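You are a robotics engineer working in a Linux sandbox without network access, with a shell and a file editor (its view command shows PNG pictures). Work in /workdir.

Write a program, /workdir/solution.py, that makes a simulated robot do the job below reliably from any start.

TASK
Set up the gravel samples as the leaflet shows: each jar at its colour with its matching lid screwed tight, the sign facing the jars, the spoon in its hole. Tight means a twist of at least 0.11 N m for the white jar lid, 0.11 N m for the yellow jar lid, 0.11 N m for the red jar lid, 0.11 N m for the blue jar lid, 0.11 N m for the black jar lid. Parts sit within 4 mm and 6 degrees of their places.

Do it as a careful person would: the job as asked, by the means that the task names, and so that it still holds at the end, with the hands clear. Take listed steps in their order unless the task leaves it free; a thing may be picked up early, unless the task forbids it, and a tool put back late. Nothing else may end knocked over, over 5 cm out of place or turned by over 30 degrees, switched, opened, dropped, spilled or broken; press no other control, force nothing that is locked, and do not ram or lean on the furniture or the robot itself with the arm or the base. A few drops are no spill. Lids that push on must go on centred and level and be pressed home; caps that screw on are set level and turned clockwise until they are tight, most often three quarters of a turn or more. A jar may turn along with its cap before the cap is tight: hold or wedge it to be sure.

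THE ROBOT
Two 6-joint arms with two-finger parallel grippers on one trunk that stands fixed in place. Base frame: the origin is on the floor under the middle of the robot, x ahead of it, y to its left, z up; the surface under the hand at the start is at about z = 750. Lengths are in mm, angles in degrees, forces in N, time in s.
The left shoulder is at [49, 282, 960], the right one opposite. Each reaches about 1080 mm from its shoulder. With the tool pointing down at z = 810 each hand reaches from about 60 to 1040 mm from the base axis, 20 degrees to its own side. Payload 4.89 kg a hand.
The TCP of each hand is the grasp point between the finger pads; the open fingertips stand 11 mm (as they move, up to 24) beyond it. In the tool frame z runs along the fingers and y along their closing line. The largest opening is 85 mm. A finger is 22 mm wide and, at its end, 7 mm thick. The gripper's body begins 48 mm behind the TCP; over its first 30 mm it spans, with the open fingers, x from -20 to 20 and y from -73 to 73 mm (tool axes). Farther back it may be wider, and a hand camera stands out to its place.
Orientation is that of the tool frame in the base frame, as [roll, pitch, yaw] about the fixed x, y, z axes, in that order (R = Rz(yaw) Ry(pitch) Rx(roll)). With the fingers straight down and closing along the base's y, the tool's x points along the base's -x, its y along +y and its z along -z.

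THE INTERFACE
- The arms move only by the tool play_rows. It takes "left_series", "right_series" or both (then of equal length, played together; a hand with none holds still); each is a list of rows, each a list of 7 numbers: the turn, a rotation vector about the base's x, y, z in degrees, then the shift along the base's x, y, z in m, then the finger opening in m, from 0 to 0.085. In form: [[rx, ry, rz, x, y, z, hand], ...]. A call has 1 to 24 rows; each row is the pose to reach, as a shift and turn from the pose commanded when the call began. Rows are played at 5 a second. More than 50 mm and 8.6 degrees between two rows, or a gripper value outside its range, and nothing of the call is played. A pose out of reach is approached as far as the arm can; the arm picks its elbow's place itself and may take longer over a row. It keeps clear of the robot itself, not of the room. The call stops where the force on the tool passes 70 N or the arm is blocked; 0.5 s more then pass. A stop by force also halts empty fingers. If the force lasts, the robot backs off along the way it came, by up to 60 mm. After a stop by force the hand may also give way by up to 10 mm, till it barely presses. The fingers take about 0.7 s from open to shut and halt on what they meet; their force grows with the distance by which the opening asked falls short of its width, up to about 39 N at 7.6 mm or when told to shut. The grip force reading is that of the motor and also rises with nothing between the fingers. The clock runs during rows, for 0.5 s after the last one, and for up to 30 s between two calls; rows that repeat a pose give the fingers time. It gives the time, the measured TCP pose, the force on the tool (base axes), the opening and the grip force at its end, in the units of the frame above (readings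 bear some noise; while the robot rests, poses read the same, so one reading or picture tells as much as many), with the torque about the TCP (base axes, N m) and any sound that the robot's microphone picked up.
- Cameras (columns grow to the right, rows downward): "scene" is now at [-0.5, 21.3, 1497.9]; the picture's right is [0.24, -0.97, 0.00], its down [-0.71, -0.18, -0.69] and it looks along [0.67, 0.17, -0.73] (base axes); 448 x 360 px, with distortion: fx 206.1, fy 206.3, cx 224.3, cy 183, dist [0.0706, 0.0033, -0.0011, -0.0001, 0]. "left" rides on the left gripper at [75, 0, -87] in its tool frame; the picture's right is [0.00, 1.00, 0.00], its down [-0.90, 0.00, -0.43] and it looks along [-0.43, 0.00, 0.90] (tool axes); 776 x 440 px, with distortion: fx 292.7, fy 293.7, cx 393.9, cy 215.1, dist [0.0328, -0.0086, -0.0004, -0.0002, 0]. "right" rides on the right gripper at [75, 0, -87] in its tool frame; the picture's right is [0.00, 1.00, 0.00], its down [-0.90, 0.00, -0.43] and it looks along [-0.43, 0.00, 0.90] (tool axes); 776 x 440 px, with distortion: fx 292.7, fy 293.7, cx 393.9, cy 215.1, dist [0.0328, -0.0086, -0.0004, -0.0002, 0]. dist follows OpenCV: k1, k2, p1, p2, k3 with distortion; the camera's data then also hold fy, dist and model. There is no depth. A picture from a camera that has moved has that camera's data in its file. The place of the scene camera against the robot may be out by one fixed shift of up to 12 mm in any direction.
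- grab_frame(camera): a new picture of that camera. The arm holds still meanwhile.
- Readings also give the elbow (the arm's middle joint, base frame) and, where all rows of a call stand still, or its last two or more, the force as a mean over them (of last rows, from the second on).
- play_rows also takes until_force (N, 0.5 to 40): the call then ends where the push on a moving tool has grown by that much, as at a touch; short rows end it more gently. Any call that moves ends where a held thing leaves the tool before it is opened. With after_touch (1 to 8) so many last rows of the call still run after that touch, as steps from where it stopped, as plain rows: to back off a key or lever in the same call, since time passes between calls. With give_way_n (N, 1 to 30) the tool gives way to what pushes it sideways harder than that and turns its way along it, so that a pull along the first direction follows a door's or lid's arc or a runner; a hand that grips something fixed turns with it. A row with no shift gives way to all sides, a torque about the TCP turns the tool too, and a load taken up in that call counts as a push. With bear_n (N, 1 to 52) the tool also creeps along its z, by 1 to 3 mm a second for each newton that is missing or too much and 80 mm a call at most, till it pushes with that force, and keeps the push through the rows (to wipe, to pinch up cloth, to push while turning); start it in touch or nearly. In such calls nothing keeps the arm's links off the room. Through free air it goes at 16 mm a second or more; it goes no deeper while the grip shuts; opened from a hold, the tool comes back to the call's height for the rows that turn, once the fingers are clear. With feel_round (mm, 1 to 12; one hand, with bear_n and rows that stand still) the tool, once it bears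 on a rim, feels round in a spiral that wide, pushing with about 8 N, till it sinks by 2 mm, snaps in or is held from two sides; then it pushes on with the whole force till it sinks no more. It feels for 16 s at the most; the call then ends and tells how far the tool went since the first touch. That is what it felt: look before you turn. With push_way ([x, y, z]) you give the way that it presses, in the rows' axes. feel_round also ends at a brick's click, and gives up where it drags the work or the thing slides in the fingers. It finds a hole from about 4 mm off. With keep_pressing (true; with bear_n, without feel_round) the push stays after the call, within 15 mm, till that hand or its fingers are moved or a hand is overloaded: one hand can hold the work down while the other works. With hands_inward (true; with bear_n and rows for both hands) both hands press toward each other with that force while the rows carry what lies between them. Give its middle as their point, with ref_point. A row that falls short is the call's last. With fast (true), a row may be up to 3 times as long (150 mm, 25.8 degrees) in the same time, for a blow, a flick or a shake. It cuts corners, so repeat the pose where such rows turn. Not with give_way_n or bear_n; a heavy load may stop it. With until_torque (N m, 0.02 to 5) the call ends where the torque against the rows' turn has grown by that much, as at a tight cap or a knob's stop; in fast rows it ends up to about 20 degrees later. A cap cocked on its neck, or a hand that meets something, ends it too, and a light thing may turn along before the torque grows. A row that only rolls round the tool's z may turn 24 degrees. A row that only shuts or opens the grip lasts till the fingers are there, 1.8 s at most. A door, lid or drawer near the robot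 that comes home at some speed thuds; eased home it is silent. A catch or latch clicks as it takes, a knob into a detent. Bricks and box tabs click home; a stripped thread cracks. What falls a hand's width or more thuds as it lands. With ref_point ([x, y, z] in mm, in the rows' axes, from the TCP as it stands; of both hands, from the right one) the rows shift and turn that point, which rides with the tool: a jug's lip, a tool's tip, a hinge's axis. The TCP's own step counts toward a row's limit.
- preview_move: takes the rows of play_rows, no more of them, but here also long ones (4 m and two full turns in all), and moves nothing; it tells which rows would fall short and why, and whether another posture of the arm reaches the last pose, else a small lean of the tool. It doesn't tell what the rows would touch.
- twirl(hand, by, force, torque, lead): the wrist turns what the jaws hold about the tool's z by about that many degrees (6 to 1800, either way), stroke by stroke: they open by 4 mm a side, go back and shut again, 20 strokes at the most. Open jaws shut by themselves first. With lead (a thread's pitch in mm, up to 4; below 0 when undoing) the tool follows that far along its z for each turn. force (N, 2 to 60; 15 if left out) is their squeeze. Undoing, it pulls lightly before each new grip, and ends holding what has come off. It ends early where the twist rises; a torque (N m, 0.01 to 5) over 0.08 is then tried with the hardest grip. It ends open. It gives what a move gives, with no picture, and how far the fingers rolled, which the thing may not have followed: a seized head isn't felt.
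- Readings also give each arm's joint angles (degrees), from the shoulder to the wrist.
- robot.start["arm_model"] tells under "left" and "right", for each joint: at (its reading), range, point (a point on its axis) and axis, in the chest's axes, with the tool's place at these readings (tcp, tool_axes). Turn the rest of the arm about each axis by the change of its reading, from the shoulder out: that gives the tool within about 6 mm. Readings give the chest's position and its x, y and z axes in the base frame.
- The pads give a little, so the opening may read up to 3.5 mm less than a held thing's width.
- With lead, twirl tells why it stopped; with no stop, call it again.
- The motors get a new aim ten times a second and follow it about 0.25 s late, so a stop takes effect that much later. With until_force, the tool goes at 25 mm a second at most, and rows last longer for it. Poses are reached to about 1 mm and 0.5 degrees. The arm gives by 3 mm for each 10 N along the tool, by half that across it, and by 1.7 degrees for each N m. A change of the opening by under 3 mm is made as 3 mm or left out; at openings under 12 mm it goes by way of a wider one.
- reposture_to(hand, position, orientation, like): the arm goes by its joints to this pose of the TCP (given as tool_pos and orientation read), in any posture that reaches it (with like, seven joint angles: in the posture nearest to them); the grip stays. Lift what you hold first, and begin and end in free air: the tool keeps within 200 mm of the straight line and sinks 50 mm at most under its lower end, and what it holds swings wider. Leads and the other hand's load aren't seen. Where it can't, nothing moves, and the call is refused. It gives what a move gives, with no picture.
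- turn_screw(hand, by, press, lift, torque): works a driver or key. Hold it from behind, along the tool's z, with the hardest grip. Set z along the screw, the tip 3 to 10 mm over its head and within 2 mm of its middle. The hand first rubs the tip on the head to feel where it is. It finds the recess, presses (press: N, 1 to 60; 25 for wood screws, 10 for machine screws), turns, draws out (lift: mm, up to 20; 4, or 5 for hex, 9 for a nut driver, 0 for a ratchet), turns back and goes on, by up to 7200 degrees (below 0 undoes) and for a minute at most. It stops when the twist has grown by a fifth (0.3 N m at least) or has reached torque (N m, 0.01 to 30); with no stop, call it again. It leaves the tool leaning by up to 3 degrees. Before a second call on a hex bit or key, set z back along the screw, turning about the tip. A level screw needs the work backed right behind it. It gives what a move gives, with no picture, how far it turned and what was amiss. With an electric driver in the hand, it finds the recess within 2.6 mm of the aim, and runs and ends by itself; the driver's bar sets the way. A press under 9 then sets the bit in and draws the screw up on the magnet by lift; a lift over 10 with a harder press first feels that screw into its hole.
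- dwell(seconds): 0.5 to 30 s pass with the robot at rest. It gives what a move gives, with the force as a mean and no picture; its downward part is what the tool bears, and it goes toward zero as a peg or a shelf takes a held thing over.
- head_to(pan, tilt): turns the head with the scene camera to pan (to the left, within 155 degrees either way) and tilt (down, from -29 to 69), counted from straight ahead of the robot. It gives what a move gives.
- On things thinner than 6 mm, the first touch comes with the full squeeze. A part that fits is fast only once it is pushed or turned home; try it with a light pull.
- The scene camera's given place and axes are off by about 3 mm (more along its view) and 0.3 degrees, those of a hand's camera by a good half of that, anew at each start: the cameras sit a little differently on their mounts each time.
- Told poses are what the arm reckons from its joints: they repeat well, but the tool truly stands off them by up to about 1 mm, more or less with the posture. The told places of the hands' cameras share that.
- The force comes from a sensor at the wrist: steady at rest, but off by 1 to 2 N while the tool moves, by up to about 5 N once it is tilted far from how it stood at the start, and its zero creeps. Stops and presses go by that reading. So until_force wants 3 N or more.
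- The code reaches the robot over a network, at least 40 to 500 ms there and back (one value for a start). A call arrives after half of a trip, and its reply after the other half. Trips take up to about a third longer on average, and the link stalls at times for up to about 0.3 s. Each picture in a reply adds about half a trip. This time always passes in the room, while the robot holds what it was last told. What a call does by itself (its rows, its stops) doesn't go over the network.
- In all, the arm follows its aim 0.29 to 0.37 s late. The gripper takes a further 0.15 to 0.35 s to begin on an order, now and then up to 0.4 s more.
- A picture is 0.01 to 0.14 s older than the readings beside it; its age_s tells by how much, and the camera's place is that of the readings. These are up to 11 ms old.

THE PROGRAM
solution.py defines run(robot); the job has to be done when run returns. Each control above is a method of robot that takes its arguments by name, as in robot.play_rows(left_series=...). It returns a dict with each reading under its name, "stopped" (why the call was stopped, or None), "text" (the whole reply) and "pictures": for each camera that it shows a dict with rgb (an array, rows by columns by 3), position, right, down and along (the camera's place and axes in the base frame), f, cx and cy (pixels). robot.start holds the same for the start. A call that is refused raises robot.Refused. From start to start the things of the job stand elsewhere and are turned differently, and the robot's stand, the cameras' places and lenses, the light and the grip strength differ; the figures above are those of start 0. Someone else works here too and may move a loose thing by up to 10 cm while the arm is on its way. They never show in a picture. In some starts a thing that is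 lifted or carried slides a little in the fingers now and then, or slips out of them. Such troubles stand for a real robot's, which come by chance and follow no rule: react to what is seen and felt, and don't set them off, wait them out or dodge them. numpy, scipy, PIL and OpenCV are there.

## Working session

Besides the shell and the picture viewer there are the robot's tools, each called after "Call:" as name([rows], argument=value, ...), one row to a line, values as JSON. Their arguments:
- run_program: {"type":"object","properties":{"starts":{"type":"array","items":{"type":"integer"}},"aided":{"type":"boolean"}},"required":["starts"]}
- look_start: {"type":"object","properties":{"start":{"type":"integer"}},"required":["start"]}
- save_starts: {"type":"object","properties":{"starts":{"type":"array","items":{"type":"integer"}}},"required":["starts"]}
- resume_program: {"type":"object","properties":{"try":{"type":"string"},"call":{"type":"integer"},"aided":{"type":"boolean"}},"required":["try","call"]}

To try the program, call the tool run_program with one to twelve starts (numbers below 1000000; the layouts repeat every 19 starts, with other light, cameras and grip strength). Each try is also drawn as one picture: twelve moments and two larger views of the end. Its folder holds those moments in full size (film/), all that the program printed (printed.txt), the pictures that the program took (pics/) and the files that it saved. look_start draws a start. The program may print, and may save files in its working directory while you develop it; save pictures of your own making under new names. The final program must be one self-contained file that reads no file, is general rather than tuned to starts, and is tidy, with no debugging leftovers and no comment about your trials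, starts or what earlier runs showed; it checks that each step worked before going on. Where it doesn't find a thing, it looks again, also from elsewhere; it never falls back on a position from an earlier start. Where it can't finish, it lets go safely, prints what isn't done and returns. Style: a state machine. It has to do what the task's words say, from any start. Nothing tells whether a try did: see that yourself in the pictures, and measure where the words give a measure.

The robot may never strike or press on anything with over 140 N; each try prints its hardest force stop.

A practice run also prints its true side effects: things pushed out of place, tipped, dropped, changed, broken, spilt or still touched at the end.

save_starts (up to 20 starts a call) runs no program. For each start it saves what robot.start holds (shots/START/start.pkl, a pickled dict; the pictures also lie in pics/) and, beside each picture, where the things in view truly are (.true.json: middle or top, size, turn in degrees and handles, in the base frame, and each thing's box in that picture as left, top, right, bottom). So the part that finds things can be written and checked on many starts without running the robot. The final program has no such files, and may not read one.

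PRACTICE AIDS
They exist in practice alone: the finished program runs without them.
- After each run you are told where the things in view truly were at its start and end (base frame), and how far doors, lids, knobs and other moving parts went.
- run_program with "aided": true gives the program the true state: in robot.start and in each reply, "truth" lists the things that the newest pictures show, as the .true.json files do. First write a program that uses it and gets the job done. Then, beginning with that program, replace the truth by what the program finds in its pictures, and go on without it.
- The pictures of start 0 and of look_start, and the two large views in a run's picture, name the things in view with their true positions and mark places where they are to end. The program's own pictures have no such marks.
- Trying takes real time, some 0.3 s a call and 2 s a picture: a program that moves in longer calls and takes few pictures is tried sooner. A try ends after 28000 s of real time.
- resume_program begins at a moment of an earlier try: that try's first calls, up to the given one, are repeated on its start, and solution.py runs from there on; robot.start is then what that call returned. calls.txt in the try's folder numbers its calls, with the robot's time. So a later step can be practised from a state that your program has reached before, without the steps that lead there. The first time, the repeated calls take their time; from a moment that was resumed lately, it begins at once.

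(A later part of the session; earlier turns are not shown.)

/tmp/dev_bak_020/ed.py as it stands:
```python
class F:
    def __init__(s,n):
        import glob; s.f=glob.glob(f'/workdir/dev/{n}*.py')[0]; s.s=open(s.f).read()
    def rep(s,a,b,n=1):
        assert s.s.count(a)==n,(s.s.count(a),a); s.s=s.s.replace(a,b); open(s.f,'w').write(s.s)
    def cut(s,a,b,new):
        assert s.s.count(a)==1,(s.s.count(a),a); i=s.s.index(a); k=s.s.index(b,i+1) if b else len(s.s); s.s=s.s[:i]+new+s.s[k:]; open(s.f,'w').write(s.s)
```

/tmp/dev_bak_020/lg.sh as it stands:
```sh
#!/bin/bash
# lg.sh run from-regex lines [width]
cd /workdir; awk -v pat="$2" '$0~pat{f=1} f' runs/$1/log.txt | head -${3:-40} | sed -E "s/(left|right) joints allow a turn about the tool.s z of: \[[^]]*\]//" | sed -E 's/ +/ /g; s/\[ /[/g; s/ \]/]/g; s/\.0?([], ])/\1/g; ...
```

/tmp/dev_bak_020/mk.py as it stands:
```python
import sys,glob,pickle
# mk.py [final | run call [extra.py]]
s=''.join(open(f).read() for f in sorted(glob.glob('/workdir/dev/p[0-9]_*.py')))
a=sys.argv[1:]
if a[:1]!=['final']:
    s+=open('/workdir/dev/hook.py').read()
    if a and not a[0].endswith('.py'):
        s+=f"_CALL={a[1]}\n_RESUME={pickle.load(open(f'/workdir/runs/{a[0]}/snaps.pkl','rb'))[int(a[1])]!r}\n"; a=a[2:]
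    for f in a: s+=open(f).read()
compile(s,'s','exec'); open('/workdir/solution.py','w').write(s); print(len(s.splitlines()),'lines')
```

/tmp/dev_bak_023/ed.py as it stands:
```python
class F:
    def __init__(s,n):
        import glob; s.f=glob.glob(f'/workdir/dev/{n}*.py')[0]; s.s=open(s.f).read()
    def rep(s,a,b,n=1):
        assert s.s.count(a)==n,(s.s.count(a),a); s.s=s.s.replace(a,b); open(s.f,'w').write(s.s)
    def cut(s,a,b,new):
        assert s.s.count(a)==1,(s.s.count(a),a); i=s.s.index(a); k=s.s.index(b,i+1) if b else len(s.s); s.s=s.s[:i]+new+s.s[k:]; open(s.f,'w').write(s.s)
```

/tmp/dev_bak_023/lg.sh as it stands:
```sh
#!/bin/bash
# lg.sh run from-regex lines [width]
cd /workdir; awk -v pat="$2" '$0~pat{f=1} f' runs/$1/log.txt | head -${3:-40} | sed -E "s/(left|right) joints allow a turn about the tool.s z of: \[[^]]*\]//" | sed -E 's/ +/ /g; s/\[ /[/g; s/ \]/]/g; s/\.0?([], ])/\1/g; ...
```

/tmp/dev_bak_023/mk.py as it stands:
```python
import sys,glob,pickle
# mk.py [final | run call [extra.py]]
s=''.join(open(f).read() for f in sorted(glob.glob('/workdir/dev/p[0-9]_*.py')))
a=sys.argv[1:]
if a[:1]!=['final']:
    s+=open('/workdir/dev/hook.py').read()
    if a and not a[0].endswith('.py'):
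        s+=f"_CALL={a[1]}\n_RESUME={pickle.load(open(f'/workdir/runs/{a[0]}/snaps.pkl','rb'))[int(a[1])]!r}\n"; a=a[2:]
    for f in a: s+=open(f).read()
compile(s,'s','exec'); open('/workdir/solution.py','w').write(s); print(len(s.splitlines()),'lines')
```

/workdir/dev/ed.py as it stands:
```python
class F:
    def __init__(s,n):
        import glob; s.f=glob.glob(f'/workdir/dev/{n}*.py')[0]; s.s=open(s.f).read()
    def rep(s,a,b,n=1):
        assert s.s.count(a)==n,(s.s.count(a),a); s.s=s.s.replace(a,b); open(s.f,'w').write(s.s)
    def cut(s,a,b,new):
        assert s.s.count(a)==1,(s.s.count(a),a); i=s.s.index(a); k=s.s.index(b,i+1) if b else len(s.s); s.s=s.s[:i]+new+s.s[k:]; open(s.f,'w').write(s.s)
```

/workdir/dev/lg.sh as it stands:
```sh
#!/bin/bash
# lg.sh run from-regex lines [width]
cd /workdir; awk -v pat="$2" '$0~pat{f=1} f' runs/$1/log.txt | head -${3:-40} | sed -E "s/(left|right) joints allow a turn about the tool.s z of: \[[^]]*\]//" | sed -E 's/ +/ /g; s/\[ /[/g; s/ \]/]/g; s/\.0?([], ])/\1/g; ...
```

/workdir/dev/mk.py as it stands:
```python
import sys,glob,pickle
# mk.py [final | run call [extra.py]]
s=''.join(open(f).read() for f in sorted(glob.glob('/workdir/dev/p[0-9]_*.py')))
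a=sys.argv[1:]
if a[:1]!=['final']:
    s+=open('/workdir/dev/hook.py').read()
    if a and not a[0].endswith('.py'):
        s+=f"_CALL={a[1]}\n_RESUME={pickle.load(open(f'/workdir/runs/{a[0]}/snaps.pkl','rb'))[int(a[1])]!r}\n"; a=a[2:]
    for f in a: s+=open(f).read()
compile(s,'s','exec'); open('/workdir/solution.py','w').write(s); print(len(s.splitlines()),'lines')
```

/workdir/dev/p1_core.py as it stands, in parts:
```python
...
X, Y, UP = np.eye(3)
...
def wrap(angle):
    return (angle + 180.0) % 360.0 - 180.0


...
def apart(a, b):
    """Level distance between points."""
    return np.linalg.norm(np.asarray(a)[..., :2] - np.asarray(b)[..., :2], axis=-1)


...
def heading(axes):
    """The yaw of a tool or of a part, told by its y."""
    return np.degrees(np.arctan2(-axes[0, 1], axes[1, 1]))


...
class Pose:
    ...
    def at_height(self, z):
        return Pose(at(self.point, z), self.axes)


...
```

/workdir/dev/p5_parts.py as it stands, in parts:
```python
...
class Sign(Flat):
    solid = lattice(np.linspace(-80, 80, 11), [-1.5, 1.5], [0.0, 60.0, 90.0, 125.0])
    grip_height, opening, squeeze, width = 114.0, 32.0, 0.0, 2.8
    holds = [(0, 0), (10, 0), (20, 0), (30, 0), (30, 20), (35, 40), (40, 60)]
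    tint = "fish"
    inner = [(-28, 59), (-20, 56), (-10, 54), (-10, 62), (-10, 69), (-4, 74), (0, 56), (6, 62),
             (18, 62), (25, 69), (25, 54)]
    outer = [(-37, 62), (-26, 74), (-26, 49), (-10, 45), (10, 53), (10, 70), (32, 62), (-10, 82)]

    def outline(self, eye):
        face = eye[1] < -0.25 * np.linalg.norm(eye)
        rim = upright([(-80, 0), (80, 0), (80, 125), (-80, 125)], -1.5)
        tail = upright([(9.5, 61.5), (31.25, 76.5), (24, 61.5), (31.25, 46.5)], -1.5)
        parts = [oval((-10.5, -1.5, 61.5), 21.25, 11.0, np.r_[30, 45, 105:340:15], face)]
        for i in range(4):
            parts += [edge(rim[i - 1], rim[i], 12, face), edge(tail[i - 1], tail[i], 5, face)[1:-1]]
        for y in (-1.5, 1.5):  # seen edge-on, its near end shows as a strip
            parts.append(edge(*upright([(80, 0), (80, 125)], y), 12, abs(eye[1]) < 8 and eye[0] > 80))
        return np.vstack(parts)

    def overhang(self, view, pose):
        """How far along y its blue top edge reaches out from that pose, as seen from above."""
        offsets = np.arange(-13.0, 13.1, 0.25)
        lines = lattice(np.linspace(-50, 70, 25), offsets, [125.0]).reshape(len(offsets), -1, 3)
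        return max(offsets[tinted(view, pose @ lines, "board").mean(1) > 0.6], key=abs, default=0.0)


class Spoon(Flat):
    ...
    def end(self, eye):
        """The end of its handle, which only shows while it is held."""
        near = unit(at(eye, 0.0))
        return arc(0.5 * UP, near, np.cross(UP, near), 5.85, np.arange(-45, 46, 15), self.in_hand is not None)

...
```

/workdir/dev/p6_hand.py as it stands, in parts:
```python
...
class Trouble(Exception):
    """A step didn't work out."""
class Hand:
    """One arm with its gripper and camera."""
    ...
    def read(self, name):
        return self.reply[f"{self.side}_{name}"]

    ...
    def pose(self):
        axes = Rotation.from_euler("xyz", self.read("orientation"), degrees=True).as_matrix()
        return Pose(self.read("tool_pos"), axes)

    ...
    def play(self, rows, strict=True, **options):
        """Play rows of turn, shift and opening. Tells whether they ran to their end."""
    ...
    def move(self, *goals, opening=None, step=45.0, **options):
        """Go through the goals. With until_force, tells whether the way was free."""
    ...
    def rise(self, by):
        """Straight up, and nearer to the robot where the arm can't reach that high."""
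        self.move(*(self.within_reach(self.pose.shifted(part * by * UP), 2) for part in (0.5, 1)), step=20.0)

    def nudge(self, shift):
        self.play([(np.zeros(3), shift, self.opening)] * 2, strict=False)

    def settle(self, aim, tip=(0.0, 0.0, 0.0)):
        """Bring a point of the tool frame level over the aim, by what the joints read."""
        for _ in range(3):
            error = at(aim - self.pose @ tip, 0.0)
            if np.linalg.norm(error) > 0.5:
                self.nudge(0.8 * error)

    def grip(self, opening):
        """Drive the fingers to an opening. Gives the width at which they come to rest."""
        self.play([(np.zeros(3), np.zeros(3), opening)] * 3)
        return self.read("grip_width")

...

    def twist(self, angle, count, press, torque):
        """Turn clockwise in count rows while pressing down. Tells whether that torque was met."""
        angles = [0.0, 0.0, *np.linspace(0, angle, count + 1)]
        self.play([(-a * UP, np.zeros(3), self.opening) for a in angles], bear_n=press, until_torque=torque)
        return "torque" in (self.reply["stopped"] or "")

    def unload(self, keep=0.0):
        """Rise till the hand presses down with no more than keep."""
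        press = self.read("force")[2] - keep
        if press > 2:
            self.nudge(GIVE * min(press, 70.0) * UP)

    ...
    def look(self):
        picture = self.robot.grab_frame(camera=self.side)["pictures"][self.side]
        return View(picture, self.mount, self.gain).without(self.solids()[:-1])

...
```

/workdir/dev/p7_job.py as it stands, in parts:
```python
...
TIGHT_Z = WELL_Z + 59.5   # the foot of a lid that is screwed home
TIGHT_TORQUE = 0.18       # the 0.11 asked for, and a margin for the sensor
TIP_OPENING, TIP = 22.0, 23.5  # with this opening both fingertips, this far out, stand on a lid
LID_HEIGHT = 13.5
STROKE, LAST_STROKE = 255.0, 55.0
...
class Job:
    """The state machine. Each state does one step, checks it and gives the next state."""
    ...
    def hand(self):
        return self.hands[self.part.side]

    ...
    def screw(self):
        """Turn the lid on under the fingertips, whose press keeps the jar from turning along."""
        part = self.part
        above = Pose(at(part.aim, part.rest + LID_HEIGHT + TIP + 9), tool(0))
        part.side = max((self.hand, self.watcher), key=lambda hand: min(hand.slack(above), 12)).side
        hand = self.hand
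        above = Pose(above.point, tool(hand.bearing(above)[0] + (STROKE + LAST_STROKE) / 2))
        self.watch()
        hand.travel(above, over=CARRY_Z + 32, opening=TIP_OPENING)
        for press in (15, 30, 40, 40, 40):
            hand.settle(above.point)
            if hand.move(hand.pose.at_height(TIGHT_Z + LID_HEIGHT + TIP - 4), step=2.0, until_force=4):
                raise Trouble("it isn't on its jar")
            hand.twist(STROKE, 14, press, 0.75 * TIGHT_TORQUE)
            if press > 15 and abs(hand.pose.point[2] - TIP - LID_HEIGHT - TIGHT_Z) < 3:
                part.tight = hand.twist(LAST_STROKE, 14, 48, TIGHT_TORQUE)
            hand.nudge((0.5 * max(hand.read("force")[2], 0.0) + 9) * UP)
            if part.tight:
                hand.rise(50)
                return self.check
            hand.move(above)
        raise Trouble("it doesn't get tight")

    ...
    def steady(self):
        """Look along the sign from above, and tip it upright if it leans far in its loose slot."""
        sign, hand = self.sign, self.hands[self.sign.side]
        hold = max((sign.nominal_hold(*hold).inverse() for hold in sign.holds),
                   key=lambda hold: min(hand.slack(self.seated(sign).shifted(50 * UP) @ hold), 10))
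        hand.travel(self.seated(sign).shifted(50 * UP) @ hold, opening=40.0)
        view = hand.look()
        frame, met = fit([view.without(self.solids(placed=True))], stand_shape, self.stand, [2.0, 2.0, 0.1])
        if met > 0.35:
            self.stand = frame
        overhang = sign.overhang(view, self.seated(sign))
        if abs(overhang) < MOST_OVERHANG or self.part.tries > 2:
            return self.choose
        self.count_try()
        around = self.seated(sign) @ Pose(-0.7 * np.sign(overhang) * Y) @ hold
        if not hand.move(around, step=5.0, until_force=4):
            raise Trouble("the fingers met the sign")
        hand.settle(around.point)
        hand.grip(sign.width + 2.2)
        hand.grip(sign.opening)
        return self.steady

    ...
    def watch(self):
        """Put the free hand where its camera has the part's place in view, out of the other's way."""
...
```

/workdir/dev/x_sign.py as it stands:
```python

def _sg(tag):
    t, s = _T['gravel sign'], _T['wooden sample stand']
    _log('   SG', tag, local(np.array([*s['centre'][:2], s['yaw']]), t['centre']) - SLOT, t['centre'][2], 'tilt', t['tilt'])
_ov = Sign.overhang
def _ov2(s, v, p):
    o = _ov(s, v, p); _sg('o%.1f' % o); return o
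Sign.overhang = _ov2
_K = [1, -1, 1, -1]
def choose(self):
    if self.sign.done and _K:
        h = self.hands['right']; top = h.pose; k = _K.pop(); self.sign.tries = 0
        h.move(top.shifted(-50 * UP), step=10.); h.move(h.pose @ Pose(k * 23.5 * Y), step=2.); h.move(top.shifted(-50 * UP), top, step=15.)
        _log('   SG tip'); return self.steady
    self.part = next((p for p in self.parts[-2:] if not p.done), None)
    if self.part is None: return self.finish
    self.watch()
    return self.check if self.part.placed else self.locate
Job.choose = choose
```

```bash
cd /workdir && grep -ihoE "(crack|thud|click)[^;]{0,40}" runs/025*/log.txt | sort | uniq -c; python3 - <<'EOF'
exec(open('dev/ed.py').read())
f=F('p6')
if 'def twist(self, angle, count, press, torque)' in f.s:
    f.cut("    def twist(","    def unload",'''    def twist(self, angle, press, **options):
        """Turn clockwise while pressing down. Gives the torque at the end."""
        angles = [0.0, 0.0, *np.linspace(0, angle, 15)]
        self.play([(-a * UP, np.zeros(3), self.opening) for a in angles], bear_n=press, **options)
        return self.read("moment")[2]

''')
    f=F('p7')
    f.cut("TIGHT_TORQUE = ","LID_HEIGHT =",'''TIGHT_TORQUE = 0.135      # the 0.11 asked for, and a margin for the sensor
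TIP = 23.5                # how far the shut fingertips stand beyond the TCP
''')
    f.rep("opening=TIP_OPENING","opening=0.0")
    f.cut("        for press in (15, 30, 40, 40, 40):","            hand.nudge((0.5",'''        for stroke in range(5):
            hand.settle(above.point)
            if hand.move(hand.pose.at_height(TIGHT_Z + LID_HEIGHT + TIP - 4), step=2.0, until_force=4):
                raise Trouble("it isn't on its jar")
            idle = hand.read("moment")[2]
            hand.twist(STROKE, 30 if stroke else 18, until_torque=TIGHT_TORQUE)
            if stroke and abs(hand.pose.point[2] - TIP - LID_HEIGHT - TIGHT_Z) < 3.5:
                # The hand swings back after a stop, so the last turn runs on till the fingertips slip.
                part.tight = hand.twist(LAST_STROKE, 46) - idle > TIGHT_TORQUE
''')
    f.rep('"""Turn the lid on under the fingertips,','"""Turn the lid on under the shut fingertips,')
EOF
cat > dev/x_tip.py <<'EOF'

def _tr(h, tag):
    h.other.look(); c = min(('white', 'yellow'), key=lambda c: apart(_T[f'{c} gravel jar']['centre'], h.pose.point)); a, b = _T[f'{c} gravel jar'], _T[f'{c} jar lid']
    _log('   TW', tag, 'hand', round(heading(h.pose.axes), 1), 'rel', wrap(b['yaw'] - a['yaw']), 'jar', a['yaw'], 'F', h.read('force')[2], 'M', h.read('moment')[2], 'z', h.pose.point[2])
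def choose(self):
    if isinstance(self.part, Lid):
        h = self.hand; _tr(h, 'after'); h.move(h.pose.at_height(866), step=15.); h.move(h.pose.at_height(850), step=2., until_force=4); h.twist(0., 46); _tr(h, 'pressed')
        for a in (.4, .4, .4, .5, .5, 1, 1, 2, 3, 5): h.twist(-a, 46); _tr(h, 'back')
        h.nudge(30 * UP); h.rise(50)
    self.part = next((p for p in self.parts if p.colour in ('white',) and not p.done), None)
    if self.part is None: return self.finish
    self.watch()
    return self.check if self.part.placed else self.locate
Job.choose = choose
_tw = Hand.twist
def twist(h, angle, press, **k):
    if press == 18: _tr(h, 'pre')
    r = _tw(h, angle, press, **k)
    if angle == 55: _tr(h, 'last')
    return r
Hand.twist = twist
EOF
python3 dev/mk.py dev/x_tip.py
```

```text
1557 lines
```

Call:
run_program(starts=[15,35,36], aided=true)

```text
start 15: the program ran to its end; ended at 288 s after 127 calls; force stops 0; side effects: none; picture: runs/026_start15/film.png
truly, at the start (base frame, mm): wooden sample stand middle [754.0, 26.0, 764.0], turned 2.0 degrees; white gravel jar middle [777.0, 203.0, 789.0], turned -98.0 degrees; yellow gravel jar middle [672.0, 354.0, 789.0], turned -98.0 degrees; red gravel jar middle [724.0, 279.0, 789.0], turned -98.0 degrees; blue gravel jar middle [654.0, 219.0, 789.0], turned -98.0 degrees; black gravel jar middle [795.0, 338.0, 789.0], turned -98.0 degrees; gravel sign middle [785.0, -185.0, 816.0], turned -93.0 degrees; green sample spoon middle [772.0, -286.0, 806.0], turned -93.0 degrees; white jar lid middle [634.0, -196.0, 761.0], turned -93.0 degrees; yellow jar lid middle [630.0, -264.0, 761.0], turned -93.0 degrees; red jar lid middle [700.0, -235.0, 761.0], turned -93.0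 degrees; blue jar lid middle [705.0, -160.0, 761.0], turned -93.0 degrees; black jar lid middle [639.0, -128.0, 761.0], turned -93.0 degrees; lid tray middle [702.0, -200.0, 760.0], turned -93.0 degrees; tare key middle [894.0, -365.0, 777.0], slid to -0.0 (shut 0.0, open 2.0); jar tray middle [724.0, 279.0, 756.0], turned -98.0 degrees
truly, at the end (base frame, mm): wooden sample stand middle [621.0, 50.0, 764.0], turned -95.0 degrees; white gravel jar middle [624.0, 147.0, 793.0], turned -95.0 degrees; yellow gravel jar middle [672.0, 354.0, 789.0], turned -98.0 degrees; red gravel jar middle [724.0, 279.0, 789.0], turned -98.0 degrees; blue gravel jar middle [654.0, 219.0, 789.0], turned -98.0 degrees; black gravel jar middle [795.0, 338.0, 789.0], turned -98.0 degrees; gravel sign middle [785.0, -185.0, 816.0], turned -93.0 degrees; green sample spoon middle [772.0, -286.0, 806.0], turned -93.0 degrees; white jar lid middle [624.0, 147.0, 825.0], turned -168.0 degrees; yellow jar lid middle [630.0, -264.0, 761.0], turned -93.0 degrees; red jar lid middle [700.0, -235.0, 761.0], turned -93.0 degrees; blue jar lid middle [705.0, -160.0, 761.0], turned -93.0 degrees; black jar lid middle [639.0, -128.0, 761.0], turned -93.0 degrees; jar tray middle [724.0, 279.0, 756.0], turned -98.0 degrees; lid tray middle [702.0, -200.0, 760.0], turned -93.0 degrees; twisted tape scrap middle [865.0, 518.0, 753.0], turned -112.0 degrees
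truly, parts that move: tare key slides from 0 (shut) to 2 (open) mm: -0 at the start, -0 to -0 on the way, -0 at the end; on/off key slides from 0 (shut) to 2 (open) mm: -0 at the start, -0 to -0 on the way, -0 at the end
Not done: black jar, blue jar, red jar, yellow jar, yellow lid, red lid, blue lid, black lid, sign, spoon
t 287.8 calls 127 cpu 39

start 35: the program ran to its end; ended at 310 s after 147 calls; force stops 2, the hardest at 70 N; side effects: none; picture: runs/026_start35/film.png
truly, at the start (base frame, mm): wooden sample stand middle [785.0, 71.0, 764.0], turned 91.0 degrees; white gravel jar middle [771.0, 260.0, 789.0], turned -88.0 degrees; yellow gravel jar middle [643.0, 392.0, 789.0], turned -88.0 degrees; red gravel jar middle [707.0, 326.0, 789.0], turned -88.0 degrees; blue gravel jar middle [647.0, 256.0, 789.0], turned -88.0 degrees; black gravel jar middle [767.0, 396.0, 789.0], turned -88.0 degrees; gravel sign middle [736.0, -213.0, 816.0], turned -90.0 degrees; green sample spoon middle [730.0, -315.0, 806.0], turned -90.0 degrees; white jar lid middle [586.0, -233.0, 761.0], turned -90.0 degrees; yellow jar lid middle [586.0, -301.0, 761.0], turned -90.0 degrees; red jar lid middle [654.0, -268.0, 761.0], turned -90.0 degrees; blue jar lid middle [654.0, -193.0, 761.0], turned -90.0 degrees; black jar lid middle [586.0, -165.0, 761.0], turned -90.0 degrees; lid tray middle [654.0, -233.0, 760.0], turned -90.0 degrees; jar tray middle [707.0, 326.0, 756.0], turned -88.0 degrees; tare key middle [844.0, -365.0, 777.0], slid to -0.0 (shut 0.0, open 2.0)
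truly, at the end (base frame, mm): wooden sample stand middle [567.0, 20.0, 764.0], turned -90.0 degrees; white gravel jar middle [562.0, 116.0, 793.0], turned -119.0 degrees; yellow gravel jar middle [643.0, 392.0, 789.0], turned -88.0 degrees; red gravel jar middle [707.0, 326.0, 789.0], turned -88.0 degrees; blue gravel jar middle [647.0, 256.0, 789.0], turned -88.0 degrees; black gravel jar middle [767.0, 396.0, 789.0], turned -88.0 degrees; gravel sign middle [736.0, -213.0, 816.0], turned -90.0 degrees; green sample spoon middle [730.0, -315.0, 806.0], turned -90.0 degrees; white jar lid middle [562.0, 116.0, 825.0], turned 161.0 degrees; yellow jar lid middle [586.0, -301.0, 761.0], turned -90.0 degrees; red jar lid middle [654.0, -268.0, 761.0], turned -90.0 degrees; blue jar lid middle [654.0, -193.0, 761.0], turned -90.0 degrees; black jar lid middle [586.0, -165.0, 761.0], turned -90.0 degrees; jar tray middle [707.0, 326.0, 756.0], turned -88.0 degrees; lid tray middle [654.0, -233.0, 760.0], turned -90.0 degrees; tare key middle [844.0, -365.0, 777.0], slid to -0.0 (shut 0.0, open 2.0)
truly, parts that move: tare key slides from 0 (shut) to 2 (open) mm: -0 at the start, -0 to -0 on the way, -0 at the end; on/off key slides from 0 (shut) to 2 (open) mm: -0 at the start, -0 to -0 on the way, -0 at the end
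Not done: black jar, blue jar, red jar, yellow jar, yellow lid, red lid, blue lid, black lid, sign, spoon
t 310.2 calls 147 cpu 30

start 36: the program ran to its end; ended at 271 s after 126 calls; force stops 0; side effects: none; picture: runs/026_start36/film.png
truly, at the start (base frame, mm): wooden sample stand middle [758.0, -57.0, 764.0], turned 143.0 degrees; white gravel jar middle [780.0, 145.0, 789.0], turned -95.0 degrees; yellow gravel jar middle [667.0, 291.0, 789.0], turned -95.0 degrees; red gravel jar middle [724.0, 218.0, 789.0], turned -95.0 degrees; blue gravel jar middle [656.0, 155.0, 789.0], turned -95.0 degrees; black gravel jar middle [791.0, 281.0, 789.0], turned -95.0 degrees; gravel sign middle [782.0, -321.0, 816.0], turned -89.0 degrees; green sample spoon middle [778.0, -423.0, 806.0], turned -89.0 degrees; white jar lid middle [633.0, -343.0, 761.0], turned -89.0 degrees; yellow jar lid middle [634.0, -411.0, 761.0], turned -89.0 degrees; red jar lid middle [702.0, -377.0, 761.0], turned -89.0 degrees; blue jar lid middle [701.0, -302.0, 761.0], turned -89.0 degrees; black jar lid middle [632.0, -275.0, 761.0], turned -89.0 degrees; lid tray middle [701.0, -342.0, 760.0], turned -89.0 degrees; jar tray middle [724.0, 218.0, 756.0], turned -95.0 degrees; tare key middle [894.0, -465.0, 777.0], slid to -0.0 (shut 0.0, open 2.0)
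truly, at the end (base frame, mm): wooden sample stand middle [624.0, -92.0, 764.0], turned -90.0 degrees; white gravel jar middle [619.0, 5.0, 793.0], turned -94.0 degrees; yellow gravel jar middle [667.0, 291.0, 789.0], turned -95.0 degrees; red gravel jar middle [724.0, 218.0, 789.0], turned -95.0 degrees; blue gravel jar middle [656.0, 155.0, 789.0], turned -95.0 degrees; black gravel jar middle [791.0, 281.0, 789.0], turned -95.0 degrees; gravel sign middle [782.0, -321.0, 816.0], turned -89.0 degrees; green sample spoon middle [778.0, -423.0, 806.0], turned -89.0 degrees; white jar lid middle [619.0, 5.0, 825.0], turned -166.0 degrees; yellow jar lid middle [634.0, -411.0, 761.0], turned -89.0 degrees; red jar lid middle [702.0, -377.0, 761.0], turned -89.0 degrees; blue jar lid middle [701.0, -302.0, 761.0], turned -89.0 degrees; black jar lid middle [632.0, -275.0, 761.0], turned -89.0 degrees; lid tray middle [701.0, -342.0, 760.0], turned -89.0 degrees; jar tray middle [724.0, 218.0, 756.0], turned -95.0 degrees; twisted tape scrap middle [865.0, 418.0, 753.0], turned -112.0 degrees
truly, parts that move: tare key slides from 0 (shut) to 2 (open) mm: -0 at the start, -0 to -0 on the way, -0 at the end; on/off key slides from 0 (shut) to 2 (open) mm: -0 at the start, -0 to -0 on the way, -0 at the end
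Not done: black jar, blue jar, red jar, yellow jar, yellow lid, red lid, blue lid, black lid, sign, spoon
t 270.8 calls 126 cpu 33
```

```bash
cd /workdir && for s in 15 35 36; do echo "$s:"; grep " TW " runs/026_start$s/log.txt | sed -E 's/ +TW //; s/\.0 / /g' | head -20; done; dev/lg.sh 026_start35 "== screw" 50 210 | grep -v -e look -e " TW "
```

```text
15:
pre hand -169.5 rel 101 jar -95 F 1.6 M 0.03 z 859.4
last hand -119.1 rel -79 jar -102 F 44.5 M 0.25 z 854.2
after hand -119.5 rel -80 jar -102 F -0.3 M 0 z 910.8
pressed hand -119.5 rel -80 jar -102 F 45.8 M 0.02 z 854.2
back hand -119.5 rel -80 jar -102 F 45.4 M 0.03 z 854.1
back hand -119 rel -79 jar -102 F 46.9 M 0.01 z 854.2
back hand -118.6 rel -79 jar -102 F 47.1 M -0.03 z 854.2
back hand -118.1 rel -79 jar -101 F 45 M -0.02 z 854.2
back hand -117.7 rel -79 jar -101 F 45 M -0.05 z 854.3
back hand -116.9 rel -79 jar -100 F 46.7 M -0.12 z 854.3
back hand -116 rel -79 jar -99 F 46 M -0.19 z 854.3
back hand -113.7 rel -78 jar -98 F 45.8 M -0.19 z 854.3
back hand -111.1 rel -77 jar -97 F 45.5 M -0.15 z 854.3
back hand -106 rel -73 jar -96 F 45.1 M -0.21 z 854.3
35:
pre hand -168.9 rel 100 jar -90 F 1.1 M 0.01 z 859.5
last hand -103.3 rel -79 jar -99 F 3.7 M -0.01 z 855.1
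last hand 168 rel -80 jar -123 F 5 M 0 z 855.3
last hand 133.3 rel -80 jar -123 F 44.9 M 0.28 z 854.4
after hand 132.8 rel -80 jar -123 F -0.1 M -0.01 z 912.4
pressed hand 132.8 rel -80 jar -123 F 46.3 M 0.02 z 854.5
back hand 133 rel -80 jar -123 F 46.5 M -0.15 z 854.5
back hand 133.1 rel -80 jar -123 F 46.1 M -0.08 z 854.5
back hand 133.6 rel -80 jar -123 F 46.1 M -0.16 z 854.5
back hand 134.1 rel -80 jar -122 F 46 M -0.11 z 854.5
back hand 134.7 rel -80 jar -122 F 45.5 M -0.15 z 854.3
back hand 135.4 rel -80 jar -122 F 47.6 M -0.18 z 854.3
back hand 136.5 rel -80 jar -121 F 45.5 M -0.18 z 854.3
back hand 138.4 rel -80 jar -121 F 45.3 M -0.19 z 854.3
back hand 141.7 rel -80 jar -120 F 44.9 M -0.18 z 854.6
back hand 146.7 rel -79 jar -120 F 46.4 M -0.21 z 854.6
36:
pre hand -179 rel 100 jar -90 F 0.2 M 0.02 z 859.6
last hand -128.7 rel -80 jar -98 F 44.7 M 0.27 z 854.3
after hand -129.2 rel -80 jar -99 F -1.1 M 0.01 z 912.6
pressed hand -129.2 rel -80 jar -99 F 45.6 M -0.04 z 854.3
back hand -129 rel -80 jar -99 F 45.4 M -0.14 z 854.3
back hand -128.7 rel -80 jar -99 F 47.5 M -0.18 z 854.3
back hand -128.4 rel -80 jar -98 F 45.5 M -0.05 z 854.3
back hand -127.8 rel -80 jar -98 F 45.3 M -0.18 z 854.3
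back hand -127.4 rel -79 jar -98 F 45.5 M -0.14 z 854.4
back hand -126.2 rel -79 jar -97 F 47.6 M -0.2 z 854.4
back hand -125.6 rel -80 jar -96 F 47.7 M -0.21 z 854.4
back hand -123.3 rel -77 jar -96 F 44.9 M -0.22 z 854.4
back hand -120.6 rel -76 jar -95 F 46.7 M -0.16 z 854.4
back hand -115.5 rel -72 jar -94 F 45 M -0.18 z 854.4
== screw white lid call 85 t179.7
 86 t182.7 r 11r [-0.1 0.3 61.2 -2.3 1.6 -6.3 0] > [558.2 115.5 869.4] [-179.9 0.2 11.1] F [0 -0.3 0.7] M [0.05, 0, -0.01] w 0 19 
 87 t184.9 r 10r [0 0 0 0 0 -18.9 0] {force: 4} > [558.5 115.6 859.5] [-179.9 0.1 11.1] F [-0.5 0.1 1.1] M [0.02, -0.08, 0.01] w 0 14.2 stopped in row 8 (right hand): TOUCH; the commanded pose now lies on the r
 89 t189.3 r 17r [-0 -0 -255 0 0 0 0] {bear_n: 18, torque: 0.135} > [559 114.8 857.4] [179.7 0.5 116.4] F [-1.5 -4.3 16] M [-0.11, -0.01, 0.02] w 0 14 
 90 t190.5 r 2r [0 0 0 0 0 17 0] > [558.1 115 866.4] [179.9 0.3 116.3] F [-0.3 0 -0.5] M [0.02, -0.04, -0.02] w 0 19.4 
 91 t195.7 r 22r [-0.2 0.2 175.4 0.1 0.1 2.1 0] > [557.9 115.2 868.4] [180 -0.1 -68.2] F [-0.2 -0.4 -0.4] M [0.08, -0.03, -0.01] w 0 19.3 
 92 t198.7 r 11r [-0 -0.1 79.7 0 0.1 1 0] > [557.6 115.4 869.5] [179.9 -0.1 11.6] F [-0.4 -0.1 -0.2] M [0.02, -0.06, -0.01] w 0 19 
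 93 t199.8 r 2r [0 0 0 0.5 -0.2 0 0] > [558.9 115.4 869.3] [179.9 0 11.6] F [-0.1 0 0.1] M [0.02, -0.03, -0.01] w 0 19.2 
 94 t201 r 2r [0 0 0 -0.5 -0.2 0 0] > [558.9 115.4 869.4] [179.9 0 11.6] F [-0.4 0.1 -0.1] M [0, -0.07, -0.01] w 0 19.4 
 95 t202.2 r 2r [0 0 0 -0.5 -0.2 0 0] > [557.7 115.4 869.4] [179.9 -0.1 11.6] F [-0.3 0.1 0] M [0, -0.05, -0.01] w 0 19.4 
 96 t204.5 r 10r [0 0 0 0 0 -18.9 0] {force: 4} > [557.7 114.7 857.4] [179.9 -0.1 11.6] F [-0.2 -0.1 0.9] M [0.04, -0.05, 0] w 0 14 stopped in row 9 (right hand): TOUCH; the commanded pose now lies on the rows 
 97 t208.7 r 17r [-0 -0 -255 0 0 0 0] {bear_n: 30, torque: 0.135} > [560.1 114 854.9] [179.6 0.4 116.7] F [-0.1 -7.5 29.6] M [-0.14, -0.02, 0.03] w 0 14.4 
 98 t212.3 r 17r [-0 -0 -55 0 0 0 0] {bear_n: 46} > [559.9 114.4 855.1] [179.2 -0.2 76.7] F [-1.6 -0.3 3.7] M [0, 0, -0.01] w 0 14.4 stops so far: 1, the hardest at 70 N stopped in row 16 (right hand): the forc
 100 t213.6 r 2r [0 0 0 0 0 10.8 0] > [559.8 114.5 864.6] [179.2 -0.2 76.6] F [-0.3 -0.1 -0.2] M [0.02, -0.05, -0.03] w 0 19.9 stops so far: 1, the hardest at 70 N
 101 t218.8 r 22r [-0.8 0 175.3 -0.9 0.4 2.9 0] > [559.1 114.9 867.6] [179.5 -0.1 -108] F [-0.1 -0.3 -0.2] M [0.07, -0.02, -0.01] w 0 20 stops so far: 1, the hardest at 70 N
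 102 t222.8 r 16r [0.3 -0.2 119.6 -0.6 0.3 2 0] > [558.8 115.3 870.1] [179.8 0 11.5] F [-0.4 -0.2 -0.2] M [0.03, -0.05, -0.01] w 0 19.3 stops so far: 1, the hardest at 70 N
 103 t223.9 r 2r [0 0 0 -0.5 -0.1 0 0] > [558 115.6 870.3] [179.8 0 11.4] F [0 -0.4 -0.1] M [0.08, 0, -0.01] w 0 19.5 stops so far: 1, the hardest at 70 N
 104 t226.5 r 10r [0 0 0 0 0 -19.8 0] {force: 4} > [557.9 115.7 855.2] [179.8 0 11.4] F [0.1 0.1 1.1] M [0, -0.02, 0.01] w 0 14.2 stops so far: 1, the hardest at 70 N stopped in row 10 (right hand): TOUCH; the 
 105 t228.2 r 17r [-0 -0 -255 0 0 0 0] {bear_n: 30, torque: 0.135} > [558.8 116.4 855.3] [-179.9 -0.3 -4.3] F [-0.6 0.4 3.1] M [0.1, 0.04, -0.01] w 0 14.2 stops so far: 1, the hardest at 70 N stopped in row 6 (
 106 t230.2 r 17r [-0 -0 -55 0 0 0 0] {bear_n: 46} > [559.6 117.9 855.3] [-179.8 -0.2 -12] F [-1.9 -1.1 5] M [0, 0.01, 0] w 0 14.4 stops so far: 2, the hardest at 70 N stopped in row 7 (right hand): the force o
 108 t231.7 r 2r [0 0 0 0 0 11.5 0] > [560 117.9 865.5] [-179.8 -0.3 -12.1] F [-0.1 -0.1 -0.5] M [0.03, -0.02, -0.01] w 0 18.8 stops so far: 2, the hardest at 70 N
 109 t233.2 r 4r [-0.2 0.3 23.6 -1.8 -2.7 4 0] > [557.9 115.2 869] [-179.8 -0.3 11.5] F [-0.2 -0.5 0] M [0.08, -0.03, 0] w 0 19.3 stops so far: 2, the hardest at 70 N
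 110 t235.8 r 10r [0 0 0 0 0 -18.5 0] {force: 4} > [558 115.1 855.2] [-179.8 -0.3 11.4] F [-0.1 -0.4 0.3] M [0.05, -0.02, 0.01] w 0 14.1 stops so far: 2, the hardest at 70 N stopped in row 10 (right hand): TOUC
 111 t237.4 r 17r [-0 -0 -255 0 0 0 0] {bear_n: 30, torque: 0.135} > [558 115.6 855.2] [-179.6 -0.2 7.5] F [-0.7 -0.4 2.4] M [0, 0.02, 0] w 0 14.7 stops so far: 2, the hardest at 70 N stopped in row 5 (right ha
 112 t241.6 r 17r [-0 -0 -55 0 0 0 0] {bear_n: 46} > [560.8 117.6 854.4] [-178.6 -0.1 -46.7] F [-3.4 -2.2 44.9] M [0.03, 0, 0.28] w 0 14.1 stops so far: 2, the hardest at 70 N
 114 t242.9 r 2r [0 0 0 0 0 31.4 0] > [558.8 115.8 862.5] [-179.6 0 -47.2] F [-0.3 -0.4 -0.4] M [0.07, -0.04, -0.02] w 0 19.9 stops so far: 2, the hardest at 70 N
 115 t244.9 r 6r [0 0 0 0 0 50 0] > [559.1 115.9 912.4] [-179.6 0 -47.2] F [-0.2 -0.3 -0.1] M [0.05, -0.04, -0.01] w 0 19.3 stops so far: 2, the hardest at 70 N
== check white lid call 115 t244.9
 STAND met 0.92 [564.6 17.1 -90.3] err [-1.4 -1.9 -0.3]
 FIT white lid 2 met 0.96 [559.1 113.9 825] d [-0.7 0.1 0.8] [0 -0 0] err [-1.9 -2.1 0] tilt 0
== choose white lid call 116 t244.9
 118 t247.1 r 5r [0 0 0 0 0 -46.4 0] > [558.8 116 866.3] [-179.6 0 -47.2] F [0 -0.2 0.1] M [0.04, 0, 0] w 0 19.2 stops so far: 2, the hardest at 70 N
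 119 t249.3 r 9r [0 0 0 0 0 -16.3 0] {force: 4} > [558.4 115.9 855.2] [-179.6 0 -47.2] F [-0.1 0 0.9] M [0.02, -0.04, 0.01] w 0 13.4 stops so far: 2, the hardest at 70 N stopped in row 9 (right hand): TOUCH; th
 120 t253.5 r 17r [-0 -0 -0 0 0 0 0] {bear_n: 46} > [559.4 116.1 854.5] [-179.1 -0.1 -47.2] F [-10.4 -7.5 46.3] M [-0.13, 0.21, 0.02] w 0 14.2 stops so far: 2, the hardest at 70 N
 122 t257.8 r 17r [0 0 0.4 0 0 0 0] {bear_n: 46} > [559.6 116.3 854.5] [-179.3 -0.3 -47] F [-7.9 -8.8 46.5] M [-0.12, 0.17, -0.15] w 0 13.9 stops so far: 2, the hardest at 70 N
```

```bash
cd /workdir && python3 - <<'EOF'
exec(open('dev/ed.py').read())
f=F('p7')
if 'LAST_STROKE, 46' in f.s:
    f.rep("LAST_STROKE, 46","LAST_STROKE, 36 + 2 * stroke")
    f.rep('''        hand.grip(sign.width + 2.2)
        hand.grip(sign.opening)
''','''        for play in sign.righting:
            hand.grip(sign.width + play)
''')
    f=F('p5'); f.rep('''    tint = "fish"
''','''    righting = (11.0, 6.0, 2.0, 5.5, 25.0)
    tint = "fish"
''')
f=F('x_sign')
if 'righting' not in f.s:
    f.rep("_K = [1, -1, 1, -1]","_K = [1, -1] * 4")
    f.rep("_log('   SG tip')","self.sign.righting = ((11., 6., 2., 5.5, 25.), (-1.3, 3.5, 25.))[len(_K) // 2 % 2]; _log('   SG tip', 'AB'[len(_K) // 2 % 2])")
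    f.rep("self.parts[-2:]","self.parts[-2:-1]")
EOF
python3 dev/mk.py dev/x_sign.py
```

```text
1556 lines
```

Call:
run_program(starts=[29,31,35], aided=true)

```text
start 29: the program ran to its end; ended at 400 s after 204 calls; force stops 0; side effects: none; picture: runs/027_start29/film.png
truly, at the start (base frame, mm): wooden sample stand middle [833.0, 39.0, 764.0], turned 159.0 degrees; white gravel jar middle [928.0, 244.0, 789.0], turned -92.0 degrees; yellow gravel jar middle [808.0, 384.0, 789.0], turned -92.0 degrees; red gravel jar middle [868.0, 314.0, 789.0], turned -92.0 degrees; blue gravel jar middle [804.0, 248.0, 789.0], turned -92.0 degrees; black gravel jar middle [932.0, 380.0, 789.0], turned -92.0 degrees; gravel sign middle [895.0, -204.0, 816.0], turned -93.0 degrees; green sample spoon middle [884.0, -305.0, 806.0], turned -93.0 degrees; white jar lid middle [745.0, -216.0, 761.0], turned -93.0 degrees; yellow jar lid middle [742.0, -284.0, 761.0], turned -93.0 degrees; red jar lid middle [811.0, -255.0, 761.0], turned -93.0 degrees; blue jar lid middle [815.0, -180.0, 761.0], turned -93.0 degrees; black jar lid middle [749.0, -148.0, 761.0], turned -93.0 degrees; lid tray middle [813.0, -220.0, 760.0], turned -93.0 degrees
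truly, at the end (base frame, mm): wooden sample stand middle [729.0, 34.0, 764.0], turned -90.0 degrees; white gravel jar middle [928.0, 244.0, 789.0], turned -92.0 degrees; yellow gravel jar middle [808.0, 384.0, 789.0], turned -92.0 degrees; red gravel jar middle [868.0, 314.0, 789.0], turned -92.0 degrees; blue gravel jar middle [804.0, 248.0, 789.0], turned -92.0 degrees; black gravel jar middle [932.0, 380.0, 789.0], turned -92.0 degrees; gravel sign middle [760.0, 35.0, 821.0], turned -90.0 degrees; green sample spoon middle [881.0, -305.0, 806.0], turned -93.0 degrees; white jar lid middle [744.0, -216.0, 761.0], turned -93.0 degrees; yellow jar lid middle [740.0, -284.0, 761.0], turned -93.0 degrees; red jar lid middle [810.0, -254.0, 761.0], turned -93.0 degrees; blue jar lid middle [814.0, -179.0, 761.0], turned -93.0 degrees; black jar lid middle [747.0, -148.0, 761.0], turned -93.0 degrees; lid tray middle [811.0, -219.0, 760.0], turned -93.0 degrees; jar tray middle [868.0, 314.0, 756.0], turned -92.0 degrees
truly, parts that move: on/off key slides from 0 (shut) to 2 (open) mm: -0 at the start, -0 to -0 on the way, -0 at the end; tare key slides from 0 (shut) to 2 (open) mm: -0 at the start, -0 to -0 on the way, -0 at the end
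Not done: black jar, blue jar, red jar, yellow jar, white jar, white lid, yellow lid, red lid, blue lid, black lid, spoon
t 400.4 calls 204 cpu 33

start 31: the program ran to its end; ended at 437 s after 193 calls; force stops 0; side effects: none; picture: runs/027_start31/film.png
truly, at the start (base frame, mm): wooden sample stand middle [799.0, 6.0, 764.0], turned -25.0 degrees; white gravel jar middle [836.0, 167.0, 789.0], turned -88.0 degrees; yellow gravel jar middle [707.0, 299.0, 789.0], turned -88.0 degrees; red gravel jar middle [772.0, 233.0, 789.0], turned -88.0 degrees; blue gravel jar middle [712.0, 163.0, 789.0], turned -88.0 degrees; black gravel jar middle [831.0, 303.0, 789.0], turned -88.0 degrees; gravel sign middle [831.0, -262.0, 816.0], turned -88.0 degrees; green sample spoon middle [829.0, -364.0, 806.0], turned -88.0 degrees; white jar lid middle [682.0, -289.0, 761.0], turned -88.0 degrees; yellow jar lid middle [685.0, -356.0, 761.0], turned -88.0 degrees; red jar lid middle [752.0, -321.0, 761.0], turned -88.0 degrees; blue jar lid middle [748.0, -246.0, 761.0], turned -88.0 degrees; black jar lid middle [679.0, -221.0, 761.0], turned -88.0 degrees; lid tray middle [750.0, -286.0, 760.0], turned -88.0 degrees; tare key middle [944.0, -415.0, 777.0], slid to -0.0 (shut 0.0, open 2.0); jar tray middle [772.0, 233.0, 756.0], turned -88.0 degrees
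truly, at the end (base frame, mm): wooden sample stand middle [671.0, -37.0, 764.0], turned -90.0 degrees; white gravel jar middle [836.0, 167.0, 789.0], turned -88.0 degrees; yellow gravel jar middle [707.0, 299.0, 789.0], turned -88.0 degrees; red gravel jar middle [772.0, 233.0, 789.0], turned -88.0 degrees; blue gravel jar middle [712.0, 163.0, 789.0], turned -88.0 degrees; black gravel jar middle [831.0, 303.0, 789.0], turned -88.0 degrees; gravel sign middle [704.0, -37.0, 821.0], turned -90.0 degrees; green sample spoon middle [829.0, -364.0, 806.0], turned -88.0 degrees; white jar lid middle [682.0, -289.0, 761.0], turned -88.0 degrees; yellow jar lid middle [685.0, -356.0, 761.0], turned -88.0 degrees; red jar lid middle [752.0, -321.0, 761.0], turned -88.0 degrees; blue jar lid middle [748.0, -246.0, 761.0], turned -88.0 degrees; black jar lid middle [679.0, -221.0, 761.0], turned -88.0 degrees; lid tray middle [750.0, -286.0, 760.0], turned -88.0 degrees; jar tray middle [772.0, 233.0, 756.0], turned -88.0 degrees
truly, parts that move: tare key slides from 0 (shut) to 2 (open) mm: -0 at the start, -0 to -0 on the way, -0 at the end; on/off key slides from 0 (shut) to 2 (open) mm: -0 at the start, -0 to -0 on the way, -0 at the end
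Not done: black jar, blue jar, red jar, yellow jar, white jar, white lid, yellow lid, red lid, blue lid, black lid, spoon
t 436.9 calls 193 cpu 28

start 35: the program ran to its end; ended at 402 s after 216 calls; force stops 0; side effects: none; picture: runs/027_start35/film.png
truly, at the start (base frame, mm): wooden sample stand middle [785.0, 71.0, 764.0], turned 91.0 degrees; white gravel jar middle [771.0, 260.0, 789.0], turned -88.0 degrees; yellow gravel jar middle [643.0, 392.0, 789.0], turned -88.0 degrees; red gravel jar middle [707.0, 326.0, 789.0], turned -88.0 degrees; blue gravel jar middle [647.0, 256.0, 789.0], turned -88.0 degrees; black gravel jar middle [767.0, 396.0, 789.0], turned -88.0 degrees; gravel sign middle [736.0, -213.0, 816.0], turned -90.0 degrees; green sample spoon middle [730.0, -315.0, 806.0], turned -90.0 degrees; white jar lid middle [586.0, -233.0, 761.0], turned -90.0 degrees; yellow jar lid middle [586.0, -301.0, 761.0], turned -90.0 degrees; red jar lid middle [654.0, -268.0, 761.0], turned -90.0 degrees; blue jar lid middle [654.0, -193.0, 761.0], turned -90.0 degrees; black jar lid middle [586.0, -165.0, 761.0], turned -90.0 degrees; lid tray middle [654.0, -233.0, 760.0], turned -90.0 degrees; jar tray middle [707.0, 326.0, 756.0], turned -88.0 degrees; tare key middle [844.0, -365.0, 777.0], slid to -0.0 (shut 0.0, open 2.0)
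truly, at the end (base frame, mm): wooden sample stand middle [565.0, 21.0, 764.0], turned -90.0 degrees; white gravel jar middle [771.0, 260.0, 789.0], turned -88.0 degrees; yellow gravel jar middle [643.0, 392.0, 789.0], turned -88.0 degrees; red gravel jar middle [707.0, 326.0, 789.0], turned -88.0 degrees; blue gravel jar middle [647.0, 256.0, 789.0], turned -88.0 degrees; black gravel jar middle [767.0, 396.0, 789.0], turned -88.0 degrees; gravel sign middle [598.0, 21.0, 820.0], turned -90.0 degrees; green sample spoon middle [727.0, -315.0, 806.0], turned -90.0 degrees; white jar lid middle [585.0, -233.0, 761.0], turned -90.0 degrees; yellow jar lid middle [585.0, -301.0, 761.0], turned -90.0 degrees; red jar lid middle [653.0, -268.0, 761.0], turned -90.0 degrees; blue jar lid middle [653.0, -193.0, 761.0], turned -90.0 degrees; black jar lid middle [585.0, -165.0, 761.0], turned -90.0 degrees; jar tray middle [707.0, 326.0, 756.0], turned -88.0 degrees; lid tray middle [652.0, -233.0, 760.0], turned -90.0 degrees; tare key middle [844.0, -365.0, 777.0], slid to -0.0 (shut 0.0, open 2.0)
truly, parts that move: tare key slides from 0 (shut) to 2 (open) mm: -0 at the start, -0 to -0 on the way, -0 at the end; on/off key slides from 0 (shut) to 2 (open) mm: -0 at the start, -0 to -0 on the way, -0 at the end
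Not done: black jar, blue jar, red jar, yellow jar, white jar, white lid, yellow lid, red lid, blue lid, black lid, spoon
t 402.3 calls 216 cpu 27
```

```bash
cd /workdir; for s in 29 31 35; do echo -n "$s: "; grep " SG " runs/027_start$s/log.txt | sed -E 's/ +SG //; s/ +/ /g; s/\[.*\]//; s/ 82[01].0//; s/mode/m/; s/ +tilt / t/' | tr '\n' '|'; echo; done; grep -n -A22 "def steady" dev/p7_job.py | tail -8
```

```text
29: o-1.5 t0|tip B|o9.2 t4|o-2.0 t0|tip B|o-9.2 t4|o-1.8 t0|tip A|o9.2 t4|o-6.0 t2|tip A|o-9.2 t4|o-9.2 t4|o9.2 t4|o9.2 t4|tip B|o9.2 t4|o9.2 t4|o-1.5 t0|tip B|o-9.2 t4|o-9.0 t4|o-9.2 t4|o4.8 t2|tip A|o9.2 t4|o-2.0 t0|tip A|o-9.2 t4|o-2.0 t0|
31: o9.0 t4|o-1.5 t0|tip B|o9.0 t4|o-2.2 t0|tip B|o-9.0 t4|o-2.0 t0|tip A|o9.0 t4|o-1.8 t0|tip A|o-9.0 t4|o4.0 t1|tip B|o9.0 t4|o9.0 t4|o-5.8 t2|tip B|o-9.0 t4|o-1.5 t0|tip A|o9.0 t4|o-6.0 t2|tip A|o-9.0 t4|o-9.0 t4|o-1.5 t0|
35: o9.2 t4|o-6.5 t3|tip B|o6.8 t2|tip B|o-8.8 t4|o9.2 t4|o9.2 t4|o-1.8 t0|tip A|o9.2 t4|o-8.8 t4|o1.5 t0|tip A|o-8.8 t4|o1.5 t0|tip B|o9.2 t4|o-4.2 t1|tip B|o-8.8 t4|o-1.8 t0|tip A|o9.2 t4|o-1.2 t0|tip A|o-8.8 t4|o-8.8 t4|o1.5 t0|
325-        if not hand.move(around, step=5.0, until_force=4):
326-            raise Trouble("the fingers met the sign")
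327-        hand.settle(around.point)
328-        for play in sign.righting:
329-            hand.grip(sign.width + play)
330-        return self.steady
331-
332-    # ------------------------------------------------------------ states: the end, and trouble
```

```bash
cd /workdir && python3 - <<'EOF'
exec(open('dev/ed.py').read())
f=F('p5')
if "25.0)\n    tint" in f.s: f.rep("righting = (11.0, 6.0, 2.0, 5.5, 25.0)","righting = (11.0, 6.0, 2.0, 5.5, 25.0)  # the play between the fingers, step by step")
EOF
python3 dev/mk.py
```

```text
1537 lines
```

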